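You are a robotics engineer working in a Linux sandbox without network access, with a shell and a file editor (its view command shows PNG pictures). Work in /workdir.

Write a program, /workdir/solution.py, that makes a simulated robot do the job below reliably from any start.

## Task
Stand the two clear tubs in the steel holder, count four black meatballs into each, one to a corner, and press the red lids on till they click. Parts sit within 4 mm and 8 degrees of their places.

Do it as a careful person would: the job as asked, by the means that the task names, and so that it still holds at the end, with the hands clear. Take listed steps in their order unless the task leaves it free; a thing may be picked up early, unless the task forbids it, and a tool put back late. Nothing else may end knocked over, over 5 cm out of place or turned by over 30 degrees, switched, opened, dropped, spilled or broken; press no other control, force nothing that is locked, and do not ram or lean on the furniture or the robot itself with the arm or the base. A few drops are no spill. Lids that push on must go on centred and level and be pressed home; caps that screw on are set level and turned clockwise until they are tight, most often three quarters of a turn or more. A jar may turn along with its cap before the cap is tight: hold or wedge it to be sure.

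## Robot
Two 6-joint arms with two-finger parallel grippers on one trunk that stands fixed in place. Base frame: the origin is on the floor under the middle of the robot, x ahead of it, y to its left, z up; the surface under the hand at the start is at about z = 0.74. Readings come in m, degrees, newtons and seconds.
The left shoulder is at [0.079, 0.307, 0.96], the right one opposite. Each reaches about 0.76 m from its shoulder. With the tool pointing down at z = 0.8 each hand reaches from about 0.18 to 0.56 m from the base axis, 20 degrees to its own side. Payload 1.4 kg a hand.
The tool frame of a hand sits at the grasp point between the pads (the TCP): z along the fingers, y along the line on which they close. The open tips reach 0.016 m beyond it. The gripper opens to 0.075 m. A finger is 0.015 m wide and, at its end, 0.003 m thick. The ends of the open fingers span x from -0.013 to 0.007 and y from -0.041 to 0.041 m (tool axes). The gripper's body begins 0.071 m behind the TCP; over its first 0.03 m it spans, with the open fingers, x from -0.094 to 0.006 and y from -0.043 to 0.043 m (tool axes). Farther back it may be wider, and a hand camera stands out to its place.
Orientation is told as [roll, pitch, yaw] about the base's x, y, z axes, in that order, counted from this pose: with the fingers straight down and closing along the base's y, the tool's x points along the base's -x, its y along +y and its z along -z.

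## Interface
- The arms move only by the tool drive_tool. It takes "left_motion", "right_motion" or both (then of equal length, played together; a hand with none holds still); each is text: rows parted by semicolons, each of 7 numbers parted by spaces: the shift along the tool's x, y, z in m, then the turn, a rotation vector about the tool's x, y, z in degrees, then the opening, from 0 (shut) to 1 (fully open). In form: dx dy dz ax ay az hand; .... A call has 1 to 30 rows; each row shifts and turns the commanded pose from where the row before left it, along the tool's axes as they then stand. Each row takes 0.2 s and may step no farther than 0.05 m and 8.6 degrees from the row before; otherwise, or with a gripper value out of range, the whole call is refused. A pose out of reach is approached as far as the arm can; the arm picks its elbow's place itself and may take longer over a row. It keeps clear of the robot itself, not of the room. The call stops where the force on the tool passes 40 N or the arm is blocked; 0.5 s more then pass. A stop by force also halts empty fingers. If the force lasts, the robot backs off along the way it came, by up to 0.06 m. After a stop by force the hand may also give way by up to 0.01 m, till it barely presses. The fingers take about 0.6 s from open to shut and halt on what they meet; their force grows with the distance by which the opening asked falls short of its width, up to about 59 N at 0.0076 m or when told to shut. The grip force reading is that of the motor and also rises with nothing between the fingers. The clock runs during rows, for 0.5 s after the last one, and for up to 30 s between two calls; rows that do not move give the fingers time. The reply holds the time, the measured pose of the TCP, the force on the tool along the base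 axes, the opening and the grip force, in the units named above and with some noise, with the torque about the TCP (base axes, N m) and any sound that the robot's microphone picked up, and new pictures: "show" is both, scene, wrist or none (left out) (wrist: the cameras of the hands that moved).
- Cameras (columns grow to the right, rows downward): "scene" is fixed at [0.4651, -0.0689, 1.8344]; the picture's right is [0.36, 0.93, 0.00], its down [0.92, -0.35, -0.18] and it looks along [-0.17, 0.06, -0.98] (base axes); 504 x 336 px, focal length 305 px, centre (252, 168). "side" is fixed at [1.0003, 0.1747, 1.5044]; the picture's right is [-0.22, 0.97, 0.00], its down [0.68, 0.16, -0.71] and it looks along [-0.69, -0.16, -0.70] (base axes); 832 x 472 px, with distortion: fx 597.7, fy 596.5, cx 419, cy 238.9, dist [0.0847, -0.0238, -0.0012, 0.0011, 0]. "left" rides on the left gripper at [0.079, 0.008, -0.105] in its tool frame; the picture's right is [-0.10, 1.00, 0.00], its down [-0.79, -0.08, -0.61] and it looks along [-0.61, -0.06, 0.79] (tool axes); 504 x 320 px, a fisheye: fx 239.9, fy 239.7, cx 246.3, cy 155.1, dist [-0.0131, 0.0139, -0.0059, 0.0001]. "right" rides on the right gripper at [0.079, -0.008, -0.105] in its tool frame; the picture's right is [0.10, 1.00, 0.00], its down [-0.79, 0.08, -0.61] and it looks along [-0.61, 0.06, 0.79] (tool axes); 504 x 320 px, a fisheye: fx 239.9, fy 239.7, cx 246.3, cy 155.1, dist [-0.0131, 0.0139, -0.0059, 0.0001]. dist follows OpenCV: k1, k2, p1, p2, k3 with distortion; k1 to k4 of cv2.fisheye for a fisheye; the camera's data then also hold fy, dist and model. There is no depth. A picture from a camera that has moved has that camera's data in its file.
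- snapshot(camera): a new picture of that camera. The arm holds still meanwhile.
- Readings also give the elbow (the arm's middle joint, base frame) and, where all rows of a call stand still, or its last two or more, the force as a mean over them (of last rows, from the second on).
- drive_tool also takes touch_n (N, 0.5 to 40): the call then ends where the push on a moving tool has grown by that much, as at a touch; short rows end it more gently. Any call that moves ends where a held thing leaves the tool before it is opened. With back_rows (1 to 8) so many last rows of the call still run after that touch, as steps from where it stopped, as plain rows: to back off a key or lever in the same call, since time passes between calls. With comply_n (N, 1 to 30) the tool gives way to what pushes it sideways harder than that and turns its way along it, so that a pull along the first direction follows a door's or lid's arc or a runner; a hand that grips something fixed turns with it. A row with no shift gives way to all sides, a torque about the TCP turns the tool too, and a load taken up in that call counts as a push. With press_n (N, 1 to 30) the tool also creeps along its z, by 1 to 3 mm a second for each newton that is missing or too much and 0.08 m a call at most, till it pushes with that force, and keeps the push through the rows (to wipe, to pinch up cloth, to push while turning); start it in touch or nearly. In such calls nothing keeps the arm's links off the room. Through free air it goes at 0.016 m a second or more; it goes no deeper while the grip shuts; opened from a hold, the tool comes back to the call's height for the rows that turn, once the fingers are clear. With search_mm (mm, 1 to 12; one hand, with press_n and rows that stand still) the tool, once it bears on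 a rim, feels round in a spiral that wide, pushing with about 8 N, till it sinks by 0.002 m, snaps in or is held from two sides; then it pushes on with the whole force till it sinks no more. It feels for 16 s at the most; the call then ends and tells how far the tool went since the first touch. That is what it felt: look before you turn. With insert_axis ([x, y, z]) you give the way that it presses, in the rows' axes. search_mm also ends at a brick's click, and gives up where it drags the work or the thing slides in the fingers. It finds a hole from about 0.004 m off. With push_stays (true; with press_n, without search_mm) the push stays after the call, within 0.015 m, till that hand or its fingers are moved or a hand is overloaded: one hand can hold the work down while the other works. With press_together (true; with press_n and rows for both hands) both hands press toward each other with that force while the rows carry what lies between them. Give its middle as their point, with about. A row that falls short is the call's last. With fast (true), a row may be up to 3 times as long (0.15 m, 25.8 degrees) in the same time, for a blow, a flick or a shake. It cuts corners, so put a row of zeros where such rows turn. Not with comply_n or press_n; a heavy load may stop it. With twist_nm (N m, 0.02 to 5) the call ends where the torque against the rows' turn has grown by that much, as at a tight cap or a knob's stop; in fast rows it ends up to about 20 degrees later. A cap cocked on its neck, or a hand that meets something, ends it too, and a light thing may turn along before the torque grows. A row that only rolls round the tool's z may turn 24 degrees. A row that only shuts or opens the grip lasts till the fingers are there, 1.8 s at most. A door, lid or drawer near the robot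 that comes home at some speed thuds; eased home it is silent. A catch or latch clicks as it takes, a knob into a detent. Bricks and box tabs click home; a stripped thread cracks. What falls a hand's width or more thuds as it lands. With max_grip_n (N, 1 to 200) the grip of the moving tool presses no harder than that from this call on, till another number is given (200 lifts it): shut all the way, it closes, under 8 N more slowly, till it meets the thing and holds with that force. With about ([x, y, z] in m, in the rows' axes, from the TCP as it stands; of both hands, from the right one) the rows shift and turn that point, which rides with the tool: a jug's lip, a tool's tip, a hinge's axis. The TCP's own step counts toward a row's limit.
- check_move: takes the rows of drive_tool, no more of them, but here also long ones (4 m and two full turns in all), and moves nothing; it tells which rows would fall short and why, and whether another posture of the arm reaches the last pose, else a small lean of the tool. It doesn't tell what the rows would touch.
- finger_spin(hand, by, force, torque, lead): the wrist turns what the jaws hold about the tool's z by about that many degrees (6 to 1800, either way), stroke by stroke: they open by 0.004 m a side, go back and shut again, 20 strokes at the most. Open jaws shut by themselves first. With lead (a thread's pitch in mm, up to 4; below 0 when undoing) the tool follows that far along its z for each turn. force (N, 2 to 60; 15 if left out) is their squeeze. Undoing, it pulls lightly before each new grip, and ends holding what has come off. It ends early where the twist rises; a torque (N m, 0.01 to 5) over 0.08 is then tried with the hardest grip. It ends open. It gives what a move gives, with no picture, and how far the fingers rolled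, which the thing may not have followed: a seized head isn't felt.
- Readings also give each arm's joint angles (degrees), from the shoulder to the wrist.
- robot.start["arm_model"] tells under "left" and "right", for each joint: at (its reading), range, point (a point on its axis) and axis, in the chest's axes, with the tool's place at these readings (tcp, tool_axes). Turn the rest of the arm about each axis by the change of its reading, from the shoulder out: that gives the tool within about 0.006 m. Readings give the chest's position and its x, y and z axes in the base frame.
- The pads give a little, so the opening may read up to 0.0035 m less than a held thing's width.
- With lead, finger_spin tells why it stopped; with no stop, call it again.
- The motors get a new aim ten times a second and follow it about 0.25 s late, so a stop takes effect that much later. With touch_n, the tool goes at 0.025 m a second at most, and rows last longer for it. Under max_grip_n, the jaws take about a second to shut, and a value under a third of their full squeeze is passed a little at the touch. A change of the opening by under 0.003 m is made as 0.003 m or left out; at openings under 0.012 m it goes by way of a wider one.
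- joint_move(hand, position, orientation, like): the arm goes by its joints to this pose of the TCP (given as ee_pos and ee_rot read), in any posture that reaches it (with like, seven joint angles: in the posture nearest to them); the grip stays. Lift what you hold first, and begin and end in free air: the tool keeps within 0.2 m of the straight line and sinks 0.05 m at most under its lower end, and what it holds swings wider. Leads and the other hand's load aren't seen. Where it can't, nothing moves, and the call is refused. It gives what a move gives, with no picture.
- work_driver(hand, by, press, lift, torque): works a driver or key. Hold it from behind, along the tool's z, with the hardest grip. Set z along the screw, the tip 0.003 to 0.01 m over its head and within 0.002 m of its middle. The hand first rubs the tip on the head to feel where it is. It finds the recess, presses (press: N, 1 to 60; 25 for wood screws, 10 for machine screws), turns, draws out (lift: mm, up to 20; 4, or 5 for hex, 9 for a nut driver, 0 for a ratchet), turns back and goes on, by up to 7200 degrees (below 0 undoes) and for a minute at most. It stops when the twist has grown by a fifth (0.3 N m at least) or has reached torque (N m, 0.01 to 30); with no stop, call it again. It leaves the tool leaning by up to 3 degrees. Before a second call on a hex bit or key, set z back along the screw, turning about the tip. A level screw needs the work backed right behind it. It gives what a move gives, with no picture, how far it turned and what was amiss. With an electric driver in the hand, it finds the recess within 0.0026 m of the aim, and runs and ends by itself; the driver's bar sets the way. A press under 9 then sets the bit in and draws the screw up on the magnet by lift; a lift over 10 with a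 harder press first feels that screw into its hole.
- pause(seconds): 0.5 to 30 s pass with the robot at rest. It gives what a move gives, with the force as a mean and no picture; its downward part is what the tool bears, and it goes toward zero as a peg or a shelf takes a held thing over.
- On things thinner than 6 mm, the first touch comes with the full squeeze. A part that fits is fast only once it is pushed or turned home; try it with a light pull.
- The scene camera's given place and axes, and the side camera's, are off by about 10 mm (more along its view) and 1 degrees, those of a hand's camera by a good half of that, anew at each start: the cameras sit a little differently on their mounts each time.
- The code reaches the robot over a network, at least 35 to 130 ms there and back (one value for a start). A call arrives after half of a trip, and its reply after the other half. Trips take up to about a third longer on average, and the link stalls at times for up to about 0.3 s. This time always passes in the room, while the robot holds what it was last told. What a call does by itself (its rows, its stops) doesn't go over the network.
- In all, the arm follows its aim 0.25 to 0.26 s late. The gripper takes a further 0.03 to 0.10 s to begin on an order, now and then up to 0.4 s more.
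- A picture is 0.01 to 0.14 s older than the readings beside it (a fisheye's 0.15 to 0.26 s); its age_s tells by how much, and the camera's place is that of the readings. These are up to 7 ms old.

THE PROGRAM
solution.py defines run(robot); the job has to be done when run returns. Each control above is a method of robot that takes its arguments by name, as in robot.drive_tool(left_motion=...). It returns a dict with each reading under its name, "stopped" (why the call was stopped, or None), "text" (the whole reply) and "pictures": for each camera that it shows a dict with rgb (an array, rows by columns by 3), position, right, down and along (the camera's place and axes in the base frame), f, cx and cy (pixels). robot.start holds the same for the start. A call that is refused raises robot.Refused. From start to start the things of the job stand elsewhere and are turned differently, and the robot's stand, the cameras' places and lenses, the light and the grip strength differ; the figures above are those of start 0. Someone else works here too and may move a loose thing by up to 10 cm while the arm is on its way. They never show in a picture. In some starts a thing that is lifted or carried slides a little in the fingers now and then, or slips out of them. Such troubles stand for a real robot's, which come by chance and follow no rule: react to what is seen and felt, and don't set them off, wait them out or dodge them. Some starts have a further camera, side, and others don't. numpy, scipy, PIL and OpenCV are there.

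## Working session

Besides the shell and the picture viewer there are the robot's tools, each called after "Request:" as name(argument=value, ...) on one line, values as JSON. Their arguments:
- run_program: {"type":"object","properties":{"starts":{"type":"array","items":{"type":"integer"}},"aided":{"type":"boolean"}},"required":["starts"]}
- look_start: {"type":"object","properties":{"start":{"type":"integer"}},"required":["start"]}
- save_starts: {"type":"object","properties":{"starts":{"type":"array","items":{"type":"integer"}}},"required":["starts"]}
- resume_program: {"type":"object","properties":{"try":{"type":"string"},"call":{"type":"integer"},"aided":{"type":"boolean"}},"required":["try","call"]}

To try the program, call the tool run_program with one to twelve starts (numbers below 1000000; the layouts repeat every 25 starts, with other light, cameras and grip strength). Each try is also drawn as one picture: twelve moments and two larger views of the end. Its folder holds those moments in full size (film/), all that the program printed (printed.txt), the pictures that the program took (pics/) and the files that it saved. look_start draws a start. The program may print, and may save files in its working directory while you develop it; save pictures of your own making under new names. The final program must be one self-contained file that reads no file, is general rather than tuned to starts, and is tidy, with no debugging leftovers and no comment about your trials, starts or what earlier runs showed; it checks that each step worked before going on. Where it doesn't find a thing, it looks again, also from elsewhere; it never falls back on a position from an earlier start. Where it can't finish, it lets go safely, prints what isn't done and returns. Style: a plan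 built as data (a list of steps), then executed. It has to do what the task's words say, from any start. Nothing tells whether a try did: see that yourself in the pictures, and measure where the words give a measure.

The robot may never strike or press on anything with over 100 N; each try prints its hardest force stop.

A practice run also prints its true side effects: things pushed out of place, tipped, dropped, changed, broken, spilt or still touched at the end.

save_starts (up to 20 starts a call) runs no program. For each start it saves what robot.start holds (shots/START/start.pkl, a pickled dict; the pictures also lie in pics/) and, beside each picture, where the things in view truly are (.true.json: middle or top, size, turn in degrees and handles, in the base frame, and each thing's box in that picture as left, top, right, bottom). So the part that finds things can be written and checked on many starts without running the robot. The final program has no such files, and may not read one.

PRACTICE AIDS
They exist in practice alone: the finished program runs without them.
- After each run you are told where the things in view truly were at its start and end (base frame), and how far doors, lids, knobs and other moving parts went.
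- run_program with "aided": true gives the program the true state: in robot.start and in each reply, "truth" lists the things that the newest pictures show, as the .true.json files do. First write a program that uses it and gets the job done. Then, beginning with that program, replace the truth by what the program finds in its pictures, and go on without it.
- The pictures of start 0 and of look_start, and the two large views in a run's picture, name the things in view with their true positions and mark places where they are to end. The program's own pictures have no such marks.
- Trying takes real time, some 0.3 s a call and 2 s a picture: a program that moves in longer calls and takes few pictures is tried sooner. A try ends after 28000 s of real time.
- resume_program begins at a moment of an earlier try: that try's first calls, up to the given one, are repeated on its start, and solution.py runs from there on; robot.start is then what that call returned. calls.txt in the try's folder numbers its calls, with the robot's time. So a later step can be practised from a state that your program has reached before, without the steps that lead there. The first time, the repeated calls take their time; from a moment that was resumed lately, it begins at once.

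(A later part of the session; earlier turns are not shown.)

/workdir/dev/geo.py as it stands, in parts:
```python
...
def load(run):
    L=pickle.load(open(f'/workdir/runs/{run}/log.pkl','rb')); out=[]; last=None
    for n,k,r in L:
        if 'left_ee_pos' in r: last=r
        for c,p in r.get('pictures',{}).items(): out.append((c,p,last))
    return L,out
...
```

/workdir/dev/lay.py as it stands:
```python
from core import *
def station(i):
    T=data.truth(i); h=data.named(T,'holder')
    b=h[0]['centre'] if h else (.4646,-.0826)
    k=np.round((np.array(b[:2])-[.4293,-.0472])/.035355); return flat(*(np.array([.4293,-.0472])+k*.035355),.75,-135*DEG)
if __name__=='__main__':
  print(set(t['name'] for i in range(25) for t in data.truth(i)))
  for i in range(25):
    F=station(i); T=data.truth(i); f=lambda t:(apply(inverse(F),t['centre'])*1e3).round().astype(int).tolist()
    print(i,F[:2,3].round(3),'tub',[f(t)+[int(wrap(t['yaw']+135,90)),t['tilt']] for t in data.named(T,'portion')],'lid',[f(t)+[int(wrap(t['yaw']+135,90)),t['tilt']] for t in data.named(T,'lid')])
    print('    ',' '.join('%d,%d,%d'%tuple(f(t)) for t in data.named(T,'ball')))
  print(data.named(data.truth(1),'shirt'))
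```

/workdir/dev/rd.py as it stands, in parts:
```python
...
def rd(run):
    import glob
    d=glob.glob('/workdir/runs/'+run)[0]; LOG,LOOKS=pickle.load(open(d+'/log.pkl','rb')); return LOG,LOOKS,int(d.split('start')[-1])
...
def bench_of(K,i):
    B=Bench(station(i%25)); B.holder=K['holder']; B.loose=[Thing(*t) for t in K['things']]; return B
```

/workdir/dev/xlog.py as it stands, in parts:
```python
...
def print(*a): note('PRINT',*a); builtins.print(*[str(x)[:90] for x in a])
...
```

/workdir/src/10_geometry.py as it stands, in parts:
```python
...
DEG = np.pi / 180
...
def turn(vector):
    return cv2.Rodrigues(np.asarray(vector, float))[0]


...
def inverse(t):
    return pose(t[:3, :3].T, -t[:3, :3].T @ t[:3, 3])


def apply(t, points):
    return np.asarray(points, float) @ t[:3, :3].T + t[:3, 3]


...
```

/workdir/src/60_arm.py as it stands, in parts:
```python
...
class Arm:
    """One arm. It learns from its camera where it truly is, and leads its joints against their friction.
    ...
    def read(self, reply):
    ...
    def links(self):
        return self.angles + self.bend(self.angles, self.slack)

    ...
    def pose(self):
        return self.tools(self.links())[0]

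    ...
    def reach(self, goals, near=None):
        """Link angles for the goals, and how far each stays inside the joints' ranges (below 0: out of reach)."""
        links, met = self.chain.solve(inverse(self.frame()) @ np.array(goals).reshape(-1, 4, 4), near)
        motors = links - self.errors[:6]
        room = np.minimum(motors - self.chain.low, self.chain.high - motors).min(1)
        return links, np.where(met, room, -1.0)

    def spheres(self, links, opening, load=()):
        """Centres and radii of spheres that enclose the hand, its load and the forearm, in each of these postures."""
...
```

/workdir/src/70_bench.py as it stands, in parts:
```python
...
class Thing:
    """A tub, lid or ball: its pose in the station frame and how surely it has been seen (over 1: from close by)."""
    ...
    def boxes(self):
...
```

```bash
cd /workdir; cat src/20_sizes.py src/40_models.py; cat dev/rd.py dev/xlog.py dev/t_plan.py
```

```text
# ---------------------------------------------------------------- sizes of the things, in metres
# The station frame lies on the board under the middle of the holder as it is first seen: x along the holder,
# y from its label to the tray. Rectangles are given as middle x, y and half sizes.

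TABLE_HEIGHT = 0.74
BOARD_THICKNESS = 0.010
BOARD = (0.0405, 0.0075, 0.170, 0.190)
TRAY = (-0.0104, 0.1335, 0.1135, 0.0576)
TRAY_RIM, TRAY_WALL, TRAY_FLOOR = 0.0163, 0.007, 0.001
PLATE = (0.0, 0.0, 0.095, 0.0525)
PLATE_TOP = 0.0076
LABEL = (0.0, -0.0423, 0.0451, 0.0075)
POCKETS = ((-0.048, 0.0085), (0.048, 0.0085))
POCKET_OUTER, POCKET_INNER, POCKET_RIM = 0.038, 0.036, 0.018
WORK_RANGE = 0.36                               # how far from the middle of the board things are looked for

# A tub's and a lid's frame lies in the middle of its underside, a ball's in its centre.
TUB_HALF, TUB_HEIGHT, TUB_WALL, TUB_RIB = 0.0338, 0.0336, 0.0016, 0.0038
LID_HALF, LID_PLATE, LID_HEIGHT, KNOB_RADIUS = 0.036, 0.0088, 0.0247, 0.011
BALL_RADIUS, BALL_REST = 0.0137, 0.013
CORNERS = tuple((sx * 0.016, sy * 0.016) for sx, sy in ((-1, 1), (1, -1), (-1, -1), (1, 1)))

# A finger's outline in tool axes, y counted outward from its pad: front edge from the tip up, then the back edge.
FINGER_FRONT = np.array([[6.0, 2.3, 16.0], [6.1, 7.3, -12.0], [6.0, 23.6, -50.9], [6.0, 25.5, -64.0]]) / 1000
FINGER_BACK = np.array([[-5.6, 0.0, 16.0], [-56.2, 2.3, -42.5]]) / 1000
RACK = np.array([[7.6, -33.0, -64.6], [8.1, -11.5, -64.7]]) / 1000
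FULL_OPENING = 0.075
SHELF = (0.05, 0.0, 0.125, 0.43), 0.81, 0.872   # the beam that carries the arms, in the base frame


# ---------------------------------------------------------------- what the things look like

def on_finger(points, side, opening):
    return (points + [0, opening / 2, 0]) * [1, side, 1]


def gripper_edges(hand, opening):
    """The dark outline of the fingers. The rack sits on the finger at the robot's own side."""
    edges, outer = [], 1 if hand == "left" else -1
    for side in (1, -1):
        front, back = on_finger(FINGER_FRONT, side, opening), on_finger(FINGER_BACK, side, opening)
        inside = on_finger(np.array([-0.01, 0.008, -0.04]), side, opening)
        end = back[0] + (0.7 if side == outer else 1.0) * (back[1] - back[0])
        edges += [Edge(a, b, "dark", inside) for a, b in ((front[0], front[1]), (front[1], front[2]), (back[0], end))]
    if opening > 0.06:
        rack = on_finger(RACK, outer, opening)
        edges.append(Edge(rack[0], rack[1], "dark", rack[0] - 0.01 * UP))
    return edges


def cover(view, mask, points, margin=2):
    """Clears the convex outline of points (camera frame) in mask."""
    hull = cv2.convexHull(np.clip(view.pixels(points), -2000, 2000).round().astype(np.int32))
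    cv2.fillConvexPoly(mask, hull, 0)
    cv2.polylines(mask, [hull], True, 0, 2 * margin + 1)


def gripper_mask(view, mount, opening):
    mask, seen = view.lens.copy(), inverse(mount)
    for side in (1, -1):
        front = on_finger(FINGER_FRONT, side, opening)
        back = on_finger(FINGER_BACK[0] + np.outer([0, 0.5, 1.3], FINGER_BACK[1] - FINGER_BACK[0]), side, opening)
        cover(view, mask, apply(seen, np.r_[front[:2], back[:2]]))
        cover(view, mask, apply(seen, np.r_[front[1:], back[1:]]))
    half = max(0.045, opening / 2 + 0.026)
    body = itertools.product((-0.094, 0.009), np.linspace(-half, half, 9), (-0.063, -0.1, -0.2))
    cover(view, mask, apply(seen, list(body)))
    return mask


def hand_spheres(opening, camera):
    """Spheres (x, y, z, radius) in tool axes that enclose the fingers, the gripper's body and its camera."""
    spheres = []
    for z in (0.0148, 0.011, 0.006, 0.0, -0.008, -0.018, -0.03, -0.042, -0.054):
        radius = np.interp(-z, -FINGER_FRONT[:, 2], FINGER_FRONT[:, 1]) / 2
        front, back = FINGER_FRONT[0, 0] - radius, np.interp(-z, -FINGER_BACK[:, 2], FINGER_BACK[:, 0]) + radius
        for x, side in itertools.product(np.linspace(front, back, int((front - back) / 0.014) + 3), (1, -1)):
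            spheres.append((x, side * (opening / 2 + radius), z, radius))
    body = itertools.product(np.linspace(-0.079, -0.005, 4), np.linspace(-0.031, 0.031, 4))
    spheres += [(x, y, -0.082, 0.02) for x, y in body] + [(-0.045, 0, z, 0.042) for z in (-0.125, -0.165)]
    stalk = np.linspace([-0.005, 0, -0.145], camera + [0, 0, -0.015], 5)
    return spheres + [(*point, 0.012) for point in stalk] + [(*(camera + [0.005, 0, -0.007]), 0.023)]


def slab(place, bottom, top, frame=np.eye(4)):
    x, y, half_x, half_y = place
    return frame, np.array([x - half_x, y - half_y, bottom]), np.array([x + half_x, y + half_y, top])


def fence(place, thickness, top, frame=np.eye(4)):
    """The four walls just inside a rectangle, as boxes."""
    x, y, half_x, half_y = place
    half = thickness / 2
    return [slab(wall, 0, top, frame) for side in (1, -1)
            for wall in ((x + side * (half_x - half), y, half, half_y), (x, y + side * (half_y - half), half_x, half))]


def holder_boxes(frame=np.eye(4)):
    boxes = [slab(PLATE, 0, PLATE_TOP, frame)]
    for x, y in POCKETS:
        boxes += fence((x, y, POCKET_OUTER, POCKET_OUTER), POCKET_OUTER - POCKET_INNER, POCKET_RIM, frame)
    return boxes


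def walls(place, bottom, top, eye, outward=1):
    """Top and bottom edges of those of a rectangle's four walls whose face is turned to the eye."""
    edges = []
    for high, low in zip(ring(square(*place, top), "step"), ring(square(*place, bottom), "step", weight=0.6)):
        if outward * np.cross(unit(high.b - high.a), UP) @ unit(eye - high.a) > 0.08:
            edges += [high, low]
    return edges


def moved(edges, frame):
    return [e._replace(a=apply(frame, e.a), b=apply(frame, e.b), inside=None if e.inside is None else apply(frame, e.inside))
            for e in edges]


def holder_edges(eye):
    edges = ring(square(*LABEL, PLATE_TOP), "red", np.array([*LABEL[:2], PLATE_TOP]), 2.0)
    edges += ring(square(*PLATE, PLATE_TOP), "step") + walls(PLATE, 0, PLATE_TOP, eye)[1::2]
    for (x, y), (half, outward) in itertools.product(POCKETS, ((POCKET_OUTER, 1), (POCKET_INNER, -1))):
        edges += walls((x, y, half, half), PLATE_TOP, POCKET_RIM, eye, outward)
    return edges


def station_edges(eye, holder=np.eye(4)):
    edges = moved(holder_edges(apply(inverse(holder), eye)), holder)
    for edge in ring(square(*TRAY, TRAY_RIM), "line", weight=0.5):
        corner = 0.018 * unit(edge.b - edge.a)
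        edges.append(edge._replace(a=edge.a + corner, b=edge.b - corner))
    board = ring(square(*BOARD, 0), "step") + walls(BOARD, -BOARD_THICKNESS, 0, eye)[1::2]
    return edges + [edge._replace(weight=0.4) for edge in board]


def tub_edges(eye):
    """Each wall shows as a yellowish band between its top and bottom edge, the ribs as lines."""
    edges, inner = [], TUB_HALF - TUB_WALL
    for quarter in range(4):
        side = flat(0, 0, 0, quarter * np.pi / 2)
        middle = np.array([TUB_HALF, 0, TUB_HEIGHT / 2])
        facing = unit(apply(inverse(side), eye) - middle)[0]
        lines = ((TUB_HALF, 0), (inner, TUB_HEIGHT)) if facing > 0 else ((TUB_HALF, TUB_HEIGHT), (inner, 0.001))
        for x, z in lines if abs(facing) > 0.1 else ():
            a, b = np.array([x, -x, z]), np.array([x, x, z])
            edges += moved([Edge(a, b, "tint", middle), Edge(a, b, "dim", None, 0.5)], side)
        if abs(facing) <= 0.1:
            edges += moved([Edge(middle + [0, -0.03, 0], middle + [0, 0.03, 0], "rib")], side)
        if quarter < 2:
            edges += moved([Edge(np.array([-0.03, 0, TUB_RIB]), np.array([0.03, 0, TUB_RIB]), "rib")], side)
    outline = box_outline([-TUB_HALF, -TUB_HALF, 0], [TUB_HALF, TUB_HALF, TUB_HEIGHT], eye, "tint")
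    return edges + [edge for edge in outline if edge.a[2] != edge.b[2]]


def lid_edges(eye):
    return box_outline([-LID_HALF, -LID_HALF, 0], [LID_HALF, LID_HALF, LID_PLATE], eye, "red")


EDGES = {"tub": tub_edges, "lid": lid_edges}


from core import *
from lay import station
def rd(run):
    import glob
    d=glob.glob('/workdir/runs/'+run)[0]; LOG,LOOKS=pickle.load(open(d+'/log.pkl','rb')); return LOG,LOOKS,int(d.split('start')[-1])
def view_of(LOG,K):
    v=View(LOG[K['call']][2]['pictures'][K['hand']]); v.pose,v.doubt,v.placed=K['pose'],K['doubt'],K['placed']; v.free=gripper_mask(v,K['mount'],K['opening']); return v
def bench_of(K,i):
    B=Bench(station(i%25)); B.holder=K['holder']; B.loose=[Thing(*t) for t in K['things']]; return B


import pickle, traceback, time, builtins
LOG=[]; LOOKS=[]; OUT=open('notes.txt','w')
U=np.array([1e3,1e3,1e3,57.3,57.3,57.3])
np.set_printoptions(precision=1,suppress=True,linewidth=250)
def note(*a): builtins.print('[%d]'%(len(LOG)-1),*a,file=OUT,flush=True)
def print(*a): note('PRINT',*a); builtins.print(*[str(x)[:90] for x in a])
NAMES={'tub':'portion','lid':'lid','ball':'ball'}
class Rec:
    def __init__(s,r): s.seen={}; s._r=r; s.start=r.start; s.Refused=r.Refused; s.truth=[]; s.F=None; LOG.append(('start',{},r.start)); s.see(r.start)
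    def see(s,r):
        if r.get('truth'):
            s.watch(r['truth'])
            s.truth=r['truth']; h=[t for t in s.truth if 'holder' in t['name']]
            if h and s.F is None:
                k=np.round((np.array(h[0]['centre'][:2])-[.4293,-.0472])/.035355); s.F=flat(*(np.array([.4293,-.0472])+k*.035355),.75,-135*DEG)
    def watch(s,T):
        old=s.seen
        for t in T:
            if 'holder' in t['name'] or 'shirt' in t['name'] or 'board' in t['name']:
                o=old.get(t['name']); c=np.array(t['centre'])
                if o is None or np.abs(o-c).max()>.0025:
                    old[t['name']]=c
                    if o is not None: note('MOVED',t['name'],(c-o)*1e3,t.get('yaw'))
    def local(s): return [(t['name'],apply(inverse(s.F),t['centre']),t.get('yaw',0)+135,t.get('tilt',0)) for t in s.truth] if s.F is not None else []
    def err(s,kind,where):
        c=apply(where,[0,0,{'tub':.0168,'lid':.0123,'ball':0}[kind]]); T=[t for t in s.local() if NAMES[kind] in t[0]]
        if not T: return ''
        t=min(T,key=lambda t:np.linalg.norm(t[1]-c))
        return 'err %s'%((c-t[1])*1e3)+('' if kind=='ball' else ' yaw %.1f tilt %.1f/%d'%(wrap(yaw_of(where)/DEG-t[2],90),tilt_of(where)/DEG,t[3]))
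    def __getattr__(s,n):
        def f(**k):
            r=getattr(s._r,n)(**k); LOG.append((n,k,r)); s.see(r)
            extra=[l for l in r.get('text','').split('\n') if l and not l.startswith(('left_','right_','clock','chest','stops so far','left joints','right joints','taken'))]
            if extra or r.get('stopped'): note('   >>',r.get('stopped'),extra)
            return r
        return f
def after(cls,name,fn):
    old=getattr(cls,name)
    def new(self,*a,**k):
        n=len(LOG); out=old(self,*a,**k); fn(self,out,len(LOG)-n,*a,**k); return out
    setattr(cls,name,new)
def before(cls,name,fn):
    old=getattr(cls,name)
    def new(self,*a,**k): fn(self,*a,**k); return old(self,*a,**k)
    setattr(cls,name,new)
def mm(p): return (np.asarray(p)[:3,3]*1e3).round().astype(int).tolist()
R=None; LAST={}
def _look(w,view,n,arm,*a,**k):
    f=LAST.get('fit')
    note('look',arm.hand[0],'%.2f/%d'%(f.support,f.count) if f else 'UNPLACED','local',six_of(inverse(arm.pose)@inverse(arm.local)@arm.pose)*U,('held '+R.err(arm.held.kind,arm.pose@arm.hold)+' in %s'%(six_of(arm.hold)[:3]*1e3)) if arm.held else '')
    LOOKS.append(dict(call=len(LOG)-1,hand=arm.hand,pose=view.pose,doubt=view.doubt,placed=view.placed,mount=arm.mount,opening=arm.opening,held=arm.held and arm.held.kind,hold=arm.hold,truth=R.local(),holder=w.bench.holder,tool=arm.pose,tubs=[p.tub and p.tub.pose for p in w.bench.pockets],things=[(t.kind,t.pose,t.score) for t in w.bench.things()]))
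after(Worker,'look',_look)
after(Bench,'register',lambda b,out,n,view:LAST.update(fit=out))
after(Bench,'refresh',lambda b,out,n,view,target,span,kinds:note('  shown',['%s %.2f %s'%(t.kind,t.score,R.err(t.kind,t.pose)) if t is target else '%s%s'%(t.kind,mm(t.pose)[:2]) for t in out]))
after(Bench,'take_stock',lambda b,out,n,*a:note('stock',['%s%s%.2f'%(t.kind,mm(t.pose)[:2],t.score) for t in b.loose]))
after(Worker,'trim',lambda w,out,n,arm,goal,*a:note('  trim',n,out,arm.miss(goal)*U))
after(Worker,'glide',lambda w,out,n,arm,goal,*a,**k:note('  glide',arm.miss(goal)*U,'F',arm.force))
after(Worker,'travel',lambda w,out,n,arm,end,**k:note('  travel',n,mm(arm.pose),(end-arm.links())/DEG))
def _grasp(w,g,n,things,arms,target):
    if g:
        t=g.thing.pose@g.hold; note('grasp',g.arm.hand,g.thing.kind,mm(g.thing.pose),'cost %.1f open %d lean %d yaw %d'%(g.cost,g.opening*1e3,np.arccos(-t[2,2])/DEG,np.arctan2(t[1,1],t[0,1])/DEG))
    else: note('no grasp',len(things))
after(Worker,'best_grasp',_grasp)
after(Arm,'set_fingers',lambda a,out,n,opening,*x,**k:note('  fingers %.1f -> %.1f %.1fN'%(opening*1e3,a.opening*1e3,a.reply[a.hand+'_grasp_force'])))
after(Arm,'find_mount',lambda a,out,n:note('mount',out))
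after(Arm,'push',lambda a,out,n,goal,force,*x:note('  push',force,'miss',a.miss(goal)*U,'F',a.force))
after(Worker,'inspect',lambda w,out,n,arm,p,*a:note('inspect',p.measured,p.tub and R.err('tub',p.tub.pose),[((v.pose[:2,3]-p.tub.pose[:2,3])*1e3).round(1).tolist() for v in p.balls.values()],p.tub and [((t[1]-p.tub.pose[:3,3])*1e3).round().astype(int).tolist() for t in R.local() if 'ball' in t[0] and np.linalg.norm(t[1][:2]-p.tub.pose[:2,3])<.045]))
before(Worker,'do',lambda w,step:note('=====',step.text,'cpu %d'%time.process_time()))
after(Worker,'hook',lambda w,out,n,arm,t:note('hooked',(inverse(t)@arm.pose@arm.hold)[:3,3]*1e3))
after(Bench,'see_tub',lambda b,out,n,views,p:note('see_tub',bool(p.tub),np.array([100*b.fit(v,'tub',b.seat(p),spread(.001,.0005,.5,1)).support for v in views])))
after(Arm,'press',lambda a,out,n,force:note('  press',force,out,'F',a.force))
def _tb(ball):
    T=[t for t in R.local() if 'ball' in t[0]]
    return (min(T,key=lambda t:np.linalg.norm(t[1]-ball.pose[:3,3]))[1]*1e3) if T else ''
before(Worker,'roll',lambda w,arm,ball,way:note('ROLL',arm.hand,ball.pose[:3,3]*1e3,'way',way,'true',_tb(ball)))
after(Worker,'roll',lambda w,out,n,arm,ball,way:note('ROLLED',arm.local[:3,3]*1e3))
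_run=run
def run(robot):
    global R
    R=Rec(robot)
    try: _run(R)
    except Exception: note(traceback.format_exc()); raise
    finally: pickle.dump((LOG,LOOKS),open('log.pkl','wb'))
from core import *
from lay import station
def setup(i):
    class R: start=data.start(i)
    W=Worker(R); F=station(i); B=W.bench=Bench(F)
    for a in W.arms: a.station=F; a.angles=PARKED.copy(); a.ready=True
    for t in data.truth(i):
        for k,n,dz in(('tub','portion',.0168),('lid','lid',.0123),('ball','ball',0)):
            if n in t['name']:
                c=apply(inverse(F),t['centre']); B.loose.append(Thing(k,flat(*c[:2],c[2]-dz,0 if k=='ball' else (t['yaw']+135)*DEG),2))
    return W,B
def txt(g):
    if not g: return 'NONE'
    t=g.thing.pose@g.hold; return '%s%.0f/%d'%(g.arm.hand[0],g.cost-2,np.arccos(min(1,-t[2,2]))/DEG)
if __name__=='__main__':
  for i in map(int,sys.argv[1:]):
    W,B=setup(i); out=[]
    for p in B.pockets:
        g=W.best_grasp([t for t in B.loose if t.kind=='tub'],W.arms,B.seat(p)); out.append(txt(g)); B.loose.remove(g.thing if g else [t for t in B.loose if t.kind=='tub'][0]); p.tub=Thing('tub',B.seat(p),2)
    out.append('|')
    for p in B.pockets:
        for c in CORNERS:
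            g=W.best_grasp([t for t in B.loose if t.kind=='ball'],W.arms,pose(None,p.cell(c))); out.append(txt(g))
            if g: B.loose.remove(g.thing)
    out.append('|')
    for p in B.pockets:
        g=W.best_grasp([t for t in B.loose if t.kind=='lid'],W.arms,p.rim()); out.append(txt(g))
        if g: B.loose.remove(g.thing); p.lid=Thing('lid',p.rim(),2)
    print(i,*out,flush=True)
```

```bash
cd /workdir; sed -n 255,272p src/60_arm.py; grep -n -E "^\[(2[3-7][0-9])\]" runs/022_start613/notes.txt | cut -c1-260; ls runs/022_start613; ls runs/022_start613/film
```

```text
            slack, last = np.where(moving, way, slack), np.where(moving, links, last)
            if not commands and np.abs(way - heading).max() > 0.5:
                commands.append(start + self.droop + 0.85 * friction * way)
            heading, rest = way, last - self.bend(last, slack) + self.droop
            commands.append(rest + self.friction(last) * way)
        extra = self.stubborn * (self.stubborn * heading > 0) * (run > 0)
        aim = commands.pop() + extra
        stopped = self.send(commands + [aim] * 3 + [aim, rest] * free, **({"show": "wrist"} if show else {}))
        gone = self.angles - start
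        self.slack = np.where(run > 1.0 * DEG, slack, np.clip(self.slack + gone / PLAY, -1, 1))
        stuck = free * (np.abs(gone) < 0.1 * DEG) * (run < 1.5 * DEG)
        self.stubborn = np.where(run > 0, stuck * np.clip(extra + 0.6 * SLIP * heading, -3 * SLIP, 3 * SLIP), self.stubborn)
        if free and not stopped and np.linalg.norm(self.force) < 9:
            self.learn_lag(aim, heading, run > 0, np.abs(gone) > SLIP)
        return stopped

    def learn_lag(self, aim, heading, driven, moved):
        """A joint that has just moved trails its aim by its droop and friction; learns both from what is left over."""
346:[230]   travel 1 [56, -135, 52] [-0.1 -0.3  0.2  0.1 -0.1 -0.3]
347:[230] look l 0.75/102 local [-0.4 -2.2  1.6  0.  -0.3  0.2] held err [-0.2 -2.6  0.5] in [ 1.4  1.1 11.9]
348:[231]   glide [ 0.3  0.3  0.1 -0.   0.1 -0.1] F [1.1 0.6 2.2]
349:[233]   fingers 37.0 -> 37.3 0.1N
350:[234]   glide [ 1.  -4.6 -3.2 -0.9 -0.1 -0.1] F [-1.3  0.6  0.3]
351:[234] grasp right ball [50, -133, 13] cost 4.5 open 43 lean 19 yaw -89
352:[235]   travel 1 [-134, -555, 273] [-0.5  0.7 -0.4  1.3  0.1 -1. ]
353:[236]   fingers 43.0 -> 42.9 0.1N
354:[237]   travel 1 [54, -134, 78] [-0.2  0.3 -0.5  0.5 -0.  -0.1]
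355:[237] look r 0.78/138 local [-1.6 -1.1 -0.8  0.  -0.1  0.1] 
356:[237]   shown ['ball 2.06 err [-0.2 -1.3 -0. ]']
357:[237] grasp right ball [50, -132, 13] cost 1.6 open 43 lean 19 yaw -90
358:[238]   glide [-0.5  0.9  0.5  0.   0.4  0.1] F [-2.1 -0.   0.2]
359:[238] look r 0.81/134 local [-1.1 -1.1 -1.1 -0.  -0.2  0.1] 
360:[238]   shown ['ball 2.10 err [-0.5 -1.4 -0. ]']
361:[238]   trim 0 True [-0.3  0.9  0.7  0.   0.6  0.1]
362:[239]   glide [-0.2 -0.4 -1.1 -0.   0.1  0.2] F [0.6 0.  0.3]
363:[239]   trim 0 True [-0.2 -0.4 -1.1 -0.   0.1  0.2]
364:[240]   fingers 0.0 -> 28.5 7.6N
365:[240] look r 0.82/124 local [-1.2  0.4 -0.9  0.  -0.3  0.1] held err [-0.1 -0.9  0. ] in [ 0.1  0.4 12. ]
366:[241]   glide [ 1.2 -1.2  0.5 -0.  -0.1  0. ] F [-1.3 -0.1 -0.1]
367:[242]   travel 1 [38, 27, 83] [ 0.3 -0.3  0.8 -0.7 -0.1  0.3]
368:[242] look r 0.79/150 local [-0.3  1.2  0.3 -0.  -0.1 -0.1] held err [-0.2  1.   0.7] in [ 0.1  0.4 12. ]
369:[243]   glide [ 0.  -1.3 -0.3  0.  -0.1  0.4] F [-1.4  0.7 -0.5]
370:[243] look r 0.74/160 local [ 0.1  0.8  0.7  0.1  0.1 -0. ] held err [0.1 1.2 0.6] in [ 0.1  0.4 12. ]
371:[245]   trim 2 True [ 0.4 -0.4 -1.   0.5 -0.4  0.8]
372:[246]   fingers 36.5 -> 36.5 0.1N
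373:[247]   glide [-0.   0.2  2.5  0.1  0.3 -0. ] F [-1.1 -0.1 -0.2]
374:[248]   travel 1 [66, 40, 89] [ 0.1 -0.1  0.1 -0.  -0.1  0.1]
375:[248] look r 0.74/142 local [-2.   0.4  1.6 -0.1 -0.3 -0.3] 
376:[248] inspect True err [ 0.3 -0.2 -0.6] yaw 0.0 tilt 0.0/0 [[-16.8, 15.5]] [[-17, 16, 15]]
377:[248] ===== put ball 2 into tub 2 cpu 108
378:[248] grasp left ball [-166, -6, 3] cost 14.3 open 43 lean 46 yaw -135
379:[249]   travel 1 [502, 140, 272] [-0.2  0.1 -0.1  0.2  0.1 -0.1]
380:[250]   fingers 43.0 -> 43.4 0.1N
381:[252]   travel 2 [-164, -7, 75] [ 0.1  0.   1.6 -0.5 -0.1  0.1]
382:[253] look l 0.74/38 local [ 0.4  1.5  0.9 -0.3  0.   0.2] 
383:[253] look l 0.74/38 local [ 0.4  1.5  0.9 -0.3  0.   0.2] 
384:[253]   shown ['ball 1.83 err [-3.2 -0.4 -0. ]']
385:[253] grasp left ball [-166, -8, 3] cost 10.9 open 43 lean 41 yaw -135
386:[254]   glide [ 1.  -1.9 -4.1 -0.4 -0.3  0.1] F [ 0.5 -0.5 -0.2]
387:[254] look l 0.74/53 local [ 0.3  1.2  0.3 -0.   0.   0.2] 
388:[254]   shown ['ball 1.92 err [-1.7  0.3 -0. ]']
389:[255]   trim 1 True [ 0.1 -0.1 -1.9  0.2  0.6  0.1]
390:[256]   glide [ 1.  -3.2 -1.8 -0.6 -0.   0.2] F [ 0.2  0.6 -0.6]
391:[257]   trim 1 True [ 0.8 -1.  -0.5 -0.   0.2 -0.2]
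392:[258]   fingers 0.0 -> 26.7 6.6N
393:[258] look l 0.72/60 local [-0.1 -1.1  1.  -0.  -0.1  0.1] held err [-2.  -0.6  0. ] in [ 1.5 -0.1 10.7]
394:[259]   glide [ 3.4 -2.  -2.9 -0.5 -0.4 -0.3] F [-0.2  0.8 -0.5]
395:[260]   travel 1 [80, -138, 55] [ 0.3  0.5 -0.3  0.3  0.1  0.1]
396:[261] look l UNPLACED local [0. 0. 0. 0. 0. 0.] held err [-0.3  3.5 -0.4] in [ 1.5 -0.1 10.7]
397:[261] look l UNPLACED local [0. 0. 0. 0. 0. 0.] held err [-0.3  3.5 -0.4] in [ 1.5 -0.1 10.7]
398:[262]   glide [-0.2 -0.5 -2.  -0.5  0.  -0. ] F [0.6 0.1 0.6]
399:[264]   fingers 37.0 -> 36.6 0.0N
400:[265]   glide [ 0.4 -2.3 -1.9 -0.5 -0.  -0. ] F [ 0.2  1.2 -0.1]
401:[265] grasp left ball [80, -132, 15] cost 2.8 open 43 lean 28 yaw -164
402:[266]   fingers 43.0 -> 42.7 0.1N
403:[267]   travel 1 [81, -134, 82] [0.1 0.1 0.2 0.5 0.1 0.2]
404:[267] look l 0.65/108 local [-1.4 -1.   1.2  0.1 -0.4  0.2] 
405:[267]   shown ['ball 1.83 err [ 0.7 -0.2 -0. ]', 'ball[114, -94]', 'ball[66, -113]', 'lid[159, -84]']
406:[267] grasp left ball [81, -135, 13] cost 3.2 open 43 lean 27 yaw -150
407:[268]   glide [ 1.8 -1.4 -1.1 -0.4  0.1 -0. ] F [0.1 0.9 0.8]
408:[268] look l 0.76/97 local [-0.3 -1.9  0.7  0.3 -0.5  0.3] 
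409:[268]   shown ['ball 1.90 err [ 0.8 -0.8 -0. ]']
410:[269]   trim 1 True [ 0.2 -1.  -0.6  0.1  1.1  0.1]
411:[270]   glide [ 1.1 -2.  -2.  -0.5  0.  -0.1] F [-0.8 -0.9 -0.7]
412:[271]   trim 1 True [-0.1  0.  -1.5 -0.   0.5  0. ]
413:[272]   fingers 0.0 -> 27.7 5.8N
414:[272] look l 0.69/97 local [-0.8 -0.6  0.5  0.1 -0.5  0.2] held err [0.9 0.  0. ] in [-0.4  0.  12.1]
415:[273]   glide [-0.1 -1.5 -1.5 -0.4  0.2  0.1] F [-0.6 -1.1 -0.4]
416:[274]   travel 1 [66, -7, 87] [-0.1  0.5  0.   0.5 -0.   0. ]
417:[274] look l 0.70/148 local [ 0.2 -1.  -0.4 -0.2 -0.3  0. ] held err [ 0.5 -1.7  0.3] in [-0.4  0.  12.1]
418:[275]   glide [ 0.2 -1.3  1.   0.1 -0.2 -0.1] F [-0.3 -2.4 -1.1]
419:[275] look l 0.67/151 local [ 0.4 -1.8 -0.1  0.1 -0.4  0.1] held err [ 0.4 -2.   0.6] in [-0.4  0.  12.1]
calls.txt
film
film.png
log.pkl
notes.txt
pics
printed.txt
solution.py
00_0s.png
01_50s.png
02_106s.png
03_153s.png
04_215s.png
05_338s.png
06_479s.png
07_743s.png
08_868s.png
09_1016s.png
10_1255s.png
11_1406s.png
```

View /tmp/show.png

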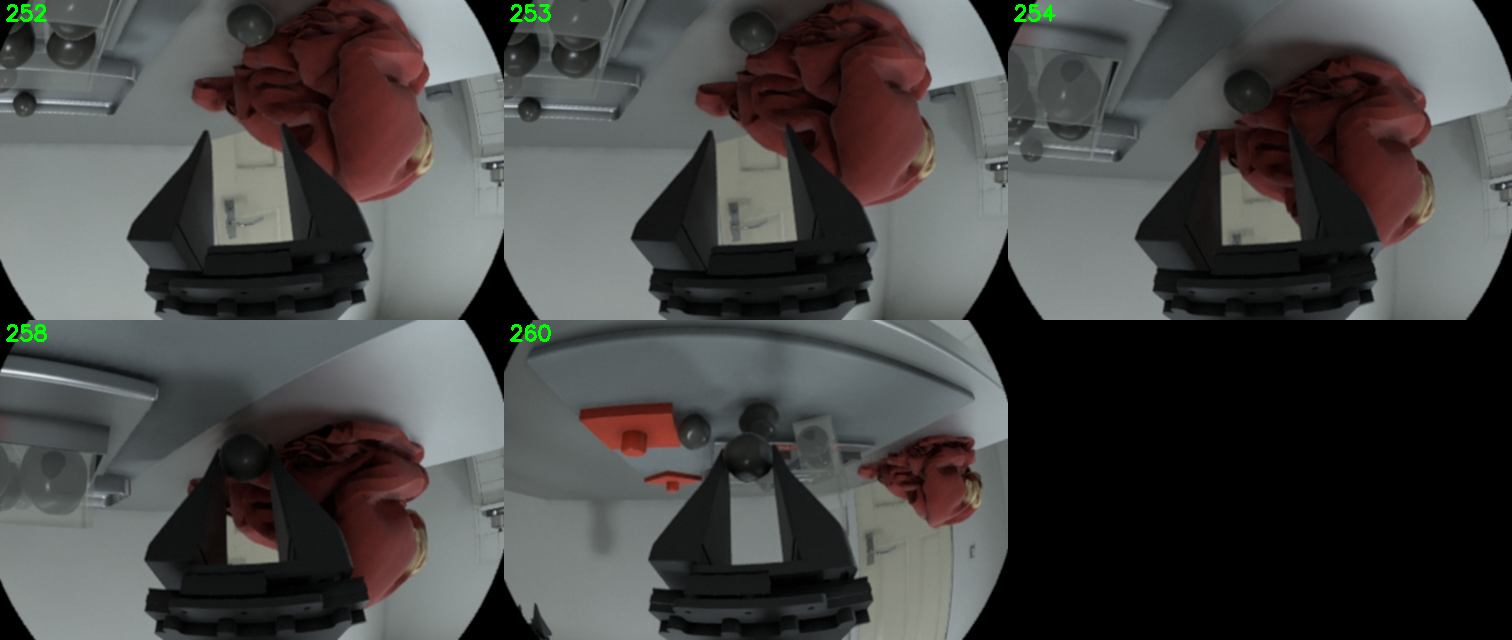

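```bash
cd /workdir/dev; cat core.py | head -30; cat state.py | head -50; cat > t_route.py <<'E'
from rd import *
LOG,LOOKS,i=rd('022_start613')
K=[k for k in LOOKS if k['call']==258][0]
class R: start=LOG[0][2]
a=Arm(R,'left'); B=bench_of(K,i)
B.loose=[Thing(*t) for t in K['things']]
print([(t.kind,(t.pose[:3,3]*1e3).round()) for t in B.loose])
a.station=station(i%25); a.mount=K['mount']
a.read(LOG[258][2]); 
a.local=K['tool']@inverse(a.pose)
print('mount',a.mount[:3,3])
a.read(LOG[259][2]); s=a.links(); print(s/DEG,a.pose[:3,3])
a.read(LOG[260][2]); e=a.links(); print(e/DEG,a.pose[:3,3])
# commanded rows
txt=LOG[260][1]['left_motion']; rows=np.array([[float(x) for x in r.split()] for r in txt.split(';')])
a.read(LOG[259][2]); T=a.pose.copy(); q=s
tub=[t for t in B.loose if t.kind=='tub']
for r in rows:
    T=T@pose(turn(r[3:6]*DEG),r[:3])
    q=a.reach(T,q)[0][0]
    c,rad=a.spheres(q[None],0.027)
    out=[]
    for t in tub:
        g=[]
        for frame,low,high in t.boxes():
            over=np.abs(apply(inverse(frame),c[0])-(low+high)/2)-(high-low)/2
            g.append(np.linalg.norm(np.maximum(over,0),axis=-1)+np.minimum(over.max(-1),0)-rad)
        g=np.min(g,0); out.append('%.1f #%d/%d'%(g.min()*1e3,g.argmin(),len(rad)))
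    print((T[:3,3]*1e3).round(),'cam',((T@a.mount)[:3,3]*1e3).round(),(q/DEG).round(1),out)
E
PYTHONPATH=. python t_route.py
```

```text
import glob as _g, pickle, sys
for _f in sorted(_g.glob('/workdir/src/[0-9]*.py')): exec(compile(open(_f).read(),_f,'exec'))
import geo, data
from geo import save, load
np.set_printoptions(precision=2,suppress=True,linewidth=200)
U=np.array([1e3,1e3,1e3,57.3,57.3,57.3])
def tool_of(r,h): return geo.tool(r,h)
def overlay(view,edges,seen,s=2,im=None,col=(0,255,0),gamma=1):
    if im is None: im=cv2.resize((255*(view.rgb/255)**gamma).astype(np.uint8),None,fx=s,fy=s,interpolation=cv2.INTER_CUBIC)
    for e in edges:
        uv=view.pixels(apply(seen,np.linspace(e.a,e.b,max(3,int(np.linalg.norm(np.subtract(e.a,e.b))/.006)))))
        for u in np.clip(uv,-50,2000): cv2.circle(im,(int(((u[0]+.5)*s-.5)*16),int(((u[1]+.5)*s-.5)*16)),12,col,-1,cv2.LINE_AA,4)
    return im
def bundle(items,make,par,psig,iters=5,tries=20):
    """items: dict(view,seen,doubt,boxes,mask,...); make(par,item,eye)->edges"""
    par0=par.copy()
    for it in range(iters):
        H=np.diag(1/psig**2); g=(par0-par)/psig**2; sup=[]; rs=[]; G={}
        for I in items:
            v=I['view']; m=I.get('mask',v.free); bx=I['boxes'](par) if 'boxes' in I else ()
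            f=fit_edges(v,lambda eye:make(par,I,eye),I['seen'],I['doubt'],bx,m,tries); I['fit']=f
            if f.count<6 or f.support<I.get('min',.3): continue
            sup.append(f.support)
            eye=inverse(f.pose)[:3,3]; E=make(par,I,eye); pc,ow=cut_up(v,E,f.pose,bx,m)
            J,wh,st=edge_peaks(v,E,pc,ow,f.pose,np.eye(6)*1e-12,m)
            bl=1.5 if it<iters-2 else .8
            mt=12*st*np.exp(-.5*(wh/bl)**2); sh=mt/(1+mt.sum(1,keepdims=True)); w=sh.sum(1)/.5*np.array([E[o].weight for o in ow]); r=(sh*wh).sum(1)/(sh.sum(1)+1e-9); rs.append(r[w>.8])
            fr=np.array([np.linalg.norm(p[3]-E[o].a)/np.linalg.norm(np.subtract(E[o].b,E[o].a)) for p,o in zip(pc,ow)])
            K=np.zeros((len(ow),len(par)))
            for k in range(len(par)):
# python dev/state.py <run> <call> : replays the run offline up to the first step/attempt start at that call, writes /tmp/state.py (embeds the state)
import sys,pickle,glob,os,types,zlib,base64,numpy as np
d=glob.glob('/workdir/runs/'+sys.argv[1])[0]; N=int(sys.argv[2])
LOG=pickle.load(open(d+'/log.pkl','rb'))[0]
os.makedirs('/tmp/smoke',exist_ok=True); os.chdir('/tmp/smoke')
M=types.ModuleType('oldsol'); sys.modules['oldsol']=M; exec(compile(open(d+'/solution.py').read(),'old','exec'),M.__dict__)
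class Done(BaseException): pass
class Robot:
    class Refused(Exception): pass
    start=LOG[0][2]; n=0
    def __getattr__(s,name):
        def f(**k):
            s.n+=1; assert LOG[s.n][0]==name,(s.n,name); assert s.n<=N,'passed'
            return LOG[s.n][2]
        return f
r=Robot(); old=M.Worker.state
def state(w,step):
    if r.n==N:
        S=dict(arms=[{k:v for k,v in a.__dict__.items() if k not in('robot','reply','chain')} for a in w.arms],active=w.arms.index(w.active) if w.active else None,
               bench={k:(v.astype(np.float16) if k=='pile_gaps' else v) for k,v in w.bench.__dict__.items() if k!='pile_points'},worker={k:v for k,v in w.__dict__.items() if k not in('robot','arms','active','bench')},
               start={k:v for k,v in LOG[0][2].items() if k!='pictures'},cams=list(LOG[0][2]['pictures']))
        open('/tmp/state.py','w').write('\nSTATE=%r\n'%base64.b64encode(zlib.compress(pickle.dumps(S),9)).decode()); print('saved before',step.text); raise Done
    return old(w,step)
M.Worker.state=state
try: M.run(r)
except Done: passTraceback (most recent call last):
  File "/workdir/dev/t_route.py", line 1, in <module>
    from rd import *
  File "/workdir/dev/rd.py", line 1, in <module>
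    from core import *
  File "/workdir/dev/core.py", line 2, in <module>
    for _f in sorted(_g.glob('/workdir/src/[0-9]*.py')): exec(compile(open(_f).read(),_f,'exec'))
                                                         ~~~~^^^^^^^^^^^^^^^^^^^^^^^^^^^^^^^^^^^^
  File "/workdir/src/10_geometry.py", line 4, in <module>
    import cv2
ModuleNotFoundError: No module named 'cv2'
```

```bash
cd /workdir; python - <<'E'
import pickle
LOG,LOOKS=pickle.load(open('runs/022_start613/log.pkl','rb'))
for c in (258,259,260,261):
    print(c,LOG[c][0],{k:(v if len(str(v))<80 else len(v.split(';'))) for k,v in LOG[c][1].items()})
    print(LOG[c][2]['text'][:900])
    for t in LOG[c][2].get('truth') or []:
        if 'portion' in t['name']: print(t['name'],t['centre'],t.get('tilt'))
E
```

```text
258 drive_tool {'left_motion': 2, 'max_grip_n': 5, 'show': 'wrist'}
clock: 660.0
left_ee_pos: [0.6485, 0.1129, 0.7522]
left_ee_rot: [3.3, -37.4, -2.6]
left_wrist_force: [-1.1, 0.7, 0.2]
left_mean force: [-1.68, 0.7, -0.07]
left_wrist_torque: [0.03, 0.0, 0.02]
left_gripper_width: 0.0267
left_grasp_force: 6.6
left_joint angles: [20.3, 72.4, 0.0, 47.2, 25.2, 103.8, 14.4]
left_elbow: [0.3149, 0.2059, 1.04]
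right_ee_pos: [0.2786, -0.4693, 1.0191]
right_ee_rot: [0.8, -2.6, -103.1]
right_wrist_force: [-0.4, -1.7, 0.1]
right_mean force: [-0.03, 0.02, -0.17]
right_wrist_torque: [0.08, -0.01, 0.0]
right_gripper_width: 0.0365
right_grasp_force: 0.0
right_joint angles: [-44.5, 4.2, 0.0, 90.9, 82.8, 91.8, 58.5]
right_elbow: [0.088, -0.3281, 1.223]
left joints allow a turn about the tool's z of: [130.0, -100.0]
chest position: [0.0001, 0.0, 0.96]
chest axes: [[1.0, 0.0, 0.0], [0.0, 1.0, 0.0], [0.0, 0.0, 1.0]]
portion tub [0.576, 0.016, 0.775] 0
portion tub [0.506, -0.052, 0.775] 0
259 drive_tool {'left_motion': 8}
clock: 662.5
left_ee_pos: [0.652, 0.1105, 0.7897]
left_ee_rot: [3.3, -38.4, -2.7]
left_wrist_force: [0.7, -0.5, -0.5]
left_wrist_torque: [0.05, 0.0, 0.02]
left_gripper_width: 0.0267
left_grasp_force: 6.8
left_joint angles: [20.5, 69.3, 0.0, 45.1, 29.5, 104.2, 14.3]
left_elbow: [0.31, 0.206, 1.0531]
right_ee_pos: [0.2786, -0.4693, 1.0191]
right_ee_rot: [0.8, -2.6, -103.1]
right_wrist_force: [0.1, 0.6, 0.1]
right_wrist_torque: [0.03, -0.01, 0.03]
right_gripper_width: 0.0365
right_grasp_force: 0.0
right_joint angles: [-44.5, 4.2, 0.0, 90.9, 82.8, 91.8, 58.5]
right_elbow: [0.088, -0.3281, 1.223]
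left joints allow a turn about the tool's z of: [130.0, -100.0]
chest position: [0.0001, 0.0, 0.96]
chest axes: [[1.0, 0.0, 0.0], [0.0, 1.0, 0.0], [0.0, 0.0, 1.0]]
portion tub [0.576, 0.016, 0.775] 0
portion tub [0.506, -0.052, 0.775] 0
260 drive_tool {'left_motion': 18, 'show': 'wrist'}
clock: 667.5
left_ee_pos: [0.3888, 0.0367, 0.7933]
left_ee_rot: [2.1, -37.7, -32.1]
left_wrist_force: [-0.8, 0.4, -1.1]
left_wrist_torque: [0.02, 0.0, 0.04]
left_gripper_width: 0.0267
left_grasp_force: 6.6
left_joint angles: [40.9, 26.9, 0.0, 124.0, -8.0, 97.5, 7.0]
left_elbow: [0.1649, 0.209, 1.1951]
right_ee_pos: [0.2786, -0.4693, 1.0192]
right_ee_rot: [0.8, -2.6, -103.1]
right_wrist_force: [0.5, 0.0, -1.1]
right_wrist_torque: [0.03, -0.02, -0.01]
right_gripper_width: 0.0365
right_grasp_force: 0.0
right_joint angles: [-44.5, 4.2, 0.0, 90.9, 82.8, 91.8, 58.5]
right_elbow: [0.088, -0.3281, 1.223]
left joints allow a turn about the tool's z of: [130.0, -110.0]
chest position: [0.0001, 0.0, 0.96]
chest axes: [[1.0, 0.0, 0.0], [0.0, 1.0, 0.0], [0.0, 0.0, 1.0]]
portion tub [0.483, 0.042, 0.789] 86
portion tub [0.506, -0.052, 0.775] 0
261 drive_tool {'left_motion': '0.000000 0.000000 0.000000 0.000000 0.000000 0.000000 0.000000', 'show': 'wrist'}
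clock: 668.5
left_ee_pos: [0.3887, 0.0365, 0.7934]
left_ee_rot: [2.2, -37.7, -32.1]
left_wrist_force: [-0.2, 0.3, -0.9]
left_mean force: [-0.08, 0.06, -0.37]
left_wrist_torque: [-0.01, 0.04, 0.02]
left_gripper_width: 0.0267
left_grasp_force: 7.5
left_joint angles: [41.0, 26.9, 0.0, 124.0, -8.0, 97.5, 7.0]
left_elbow: [0.1649, 0.209, 1.1951]
right_ee_pos: [0.2786, -0.4693, 1.0192]
right_ee_rot: [0.8, -2.6, -103.1]
right_wrist_force: [0.2, -0.1, -0.7]
right_mean force: [0.0, 0.14, -0.27]
right_wrist_torque: [-0.01, 0.04, 0.0]
right_gripper_width: 0.0365
right_grasp_force: 0.2
right_joint angles: [-44.5, 4.2, 0.0, 90.9, 82.8, 91.8, 58.5]
right_elbow: [0.088, -0.3281, 1.223]
left joints allow a turn about the tool's z of: [130.0, -110.0]
chest position: [0.0001, 0.0, 0.96]
chest axes: [[1.0, 0.0, 0.0], [0.0, 1.0, 0.0], [0.0, 0.0, 1.0]]
portion tub [0.483, 0.042, 0.789] 86
portion tub [0.506, -0.052, 0.775] 0
```

```bash
cd /workdir/dev; echo $PYTHONPATH; python t_route.py
```

```text
[('lid', array([159., -84.,  -1.])), ('lid', array([159., 140.,   0.])), ('ball', array([-11., 164.,  14.])), ('ball', array([-3., 91., 14.])), ('tub', array([-49.,  10.,   8.])), ('ball', array([-68.,  26.,  22.])), ('ball', array([-32.,  -8.,  22.])), ('ball', array([-66., -10.,  22.])), ('ball', array([-30.,  27.,  22.])), ('tub', array([49.,  7.,  8.])), ('ball', array([33., 23., 22.]))]
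mount [ 0.08  0.01 -0.11]
[ 20.52  69.27  45.09  29.5  104.19  14.3 ] [-0.16 -0.01  0.05]
[ 40.91  26.88 123.99  -8.    97.5    7.  ] [ 0.08 -0.14  0.04]
[-166.   -6.   76.] cam [ -80. -104.   99.] [ 20.5  67.9  42.9  30.6 104.2  14.3] ['72.6 #47/107', '112.8 #99/107']
[-166.   -7.   98.] cam [ -79. -105.  120.] [ 20.5  66.6  40.6  33.8 104.2  14.3] ['86.7 #21/107', '123.8 #99/107']
[-166.   -8.  109.] cam [ -79. -106.  131.] [ 20.5  66.   39.3  35.7 104.2  14.3] ['93.0 #7/107', '130.3 #99/107']
[-139.   -5.   99.] cam [ -60. -109.  122.] [ 22.5  62.1  49.   29.9 102.5  12.8] ['65.1 #1/107', '116.7 #99/107']
[-105.   -9.  100.] cam [ -33. -117.  123.] [ 25.1  56.4  59.4  25.1 101.7  11.9] ['46.7 #1/107', '112.8 #99/107']
[-72. -17. 100.] cam [  -7. -131.  123.] [ 27.8  50.8  69.8  20.4 100.8  11. ] ['43.8 #0/107', '89.2 #13/107']
[-38. -31.  98.] cam [  19. -149.  121.] [ 30.4  45.2  80.1  15.7 100.   10.1] ['42.2 #1/107', '60.8 #1/107']
[ -6. -50.  95.] cam [  43. -171.  118.] [33.  39.6 90.4 11.  99.2  9.2] ['45.0 #1/107', '41.6 #1/107']
[ 24. -74.  90.] cam [  65. -198.  113.] [ 35.6  34.1 100.6   6.3  98.4   8.4] ['61.7 #4/107', '48.4 #1/107']
[  53. -102.   83.] cam [  86. -228.  107.] [ 38.2  28.5 110.9   1.6  97.6   7.5] ['90.8 #4/107', '66.0 #5/107']
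[  74. -127.   77.] cam [ 100. -255.  101.] [ 40.3  24.1 119.   -2.2  96.9   6.7] ['119.5 #4/107', '86.7 #5/107']
[  83. -140.   74.] cam [ 106. -269.   97.] [ 41.4  21.9 123.1  -4.1  96.6   6.4] ['134.8 #4/107', '99.5 #5/107']
[  84. -146.   37.] cam [ 107. -273.   67.] [ 41.4  27.3 124.   -7.3  96.6   6.4] ['136.6 #26/107', '101.7 #27/107']
[  84. -146.   28.] cam [ 106. -273.   58.] [ 41.4  28.8 124.5  -9.3  96.6   6.2] ['136.1 #34/107', '101.5 #35/107']
[  84. -146.   28.] cam [ 106. -273.   58.] [ 41.4  28.8 124.5  -9.3  96.6   6.2] ['136.1 #34/107', '101.5 #35/107']
[  84. -146.   28.] cam [ 106. -273.   58.] [ 41.4  28.8 124.5  -9.3  96.6   6.2] ['136.1 #34/107', '101.5 #35/107']
[  84. -146.   28.] cam [ 106. -273.   58.] [ 41.4  28.8 124.5  -9.3  96.6   6.2] ['136.1 #34/107', '101.5 #35/107']
[  78. -140.   42.] cam [ 105. -267.   69.] [ 41.   27.3 123.5  -8.2  97.6   7.2] ['129.1 #18/107', '95.2 #11/107']
```

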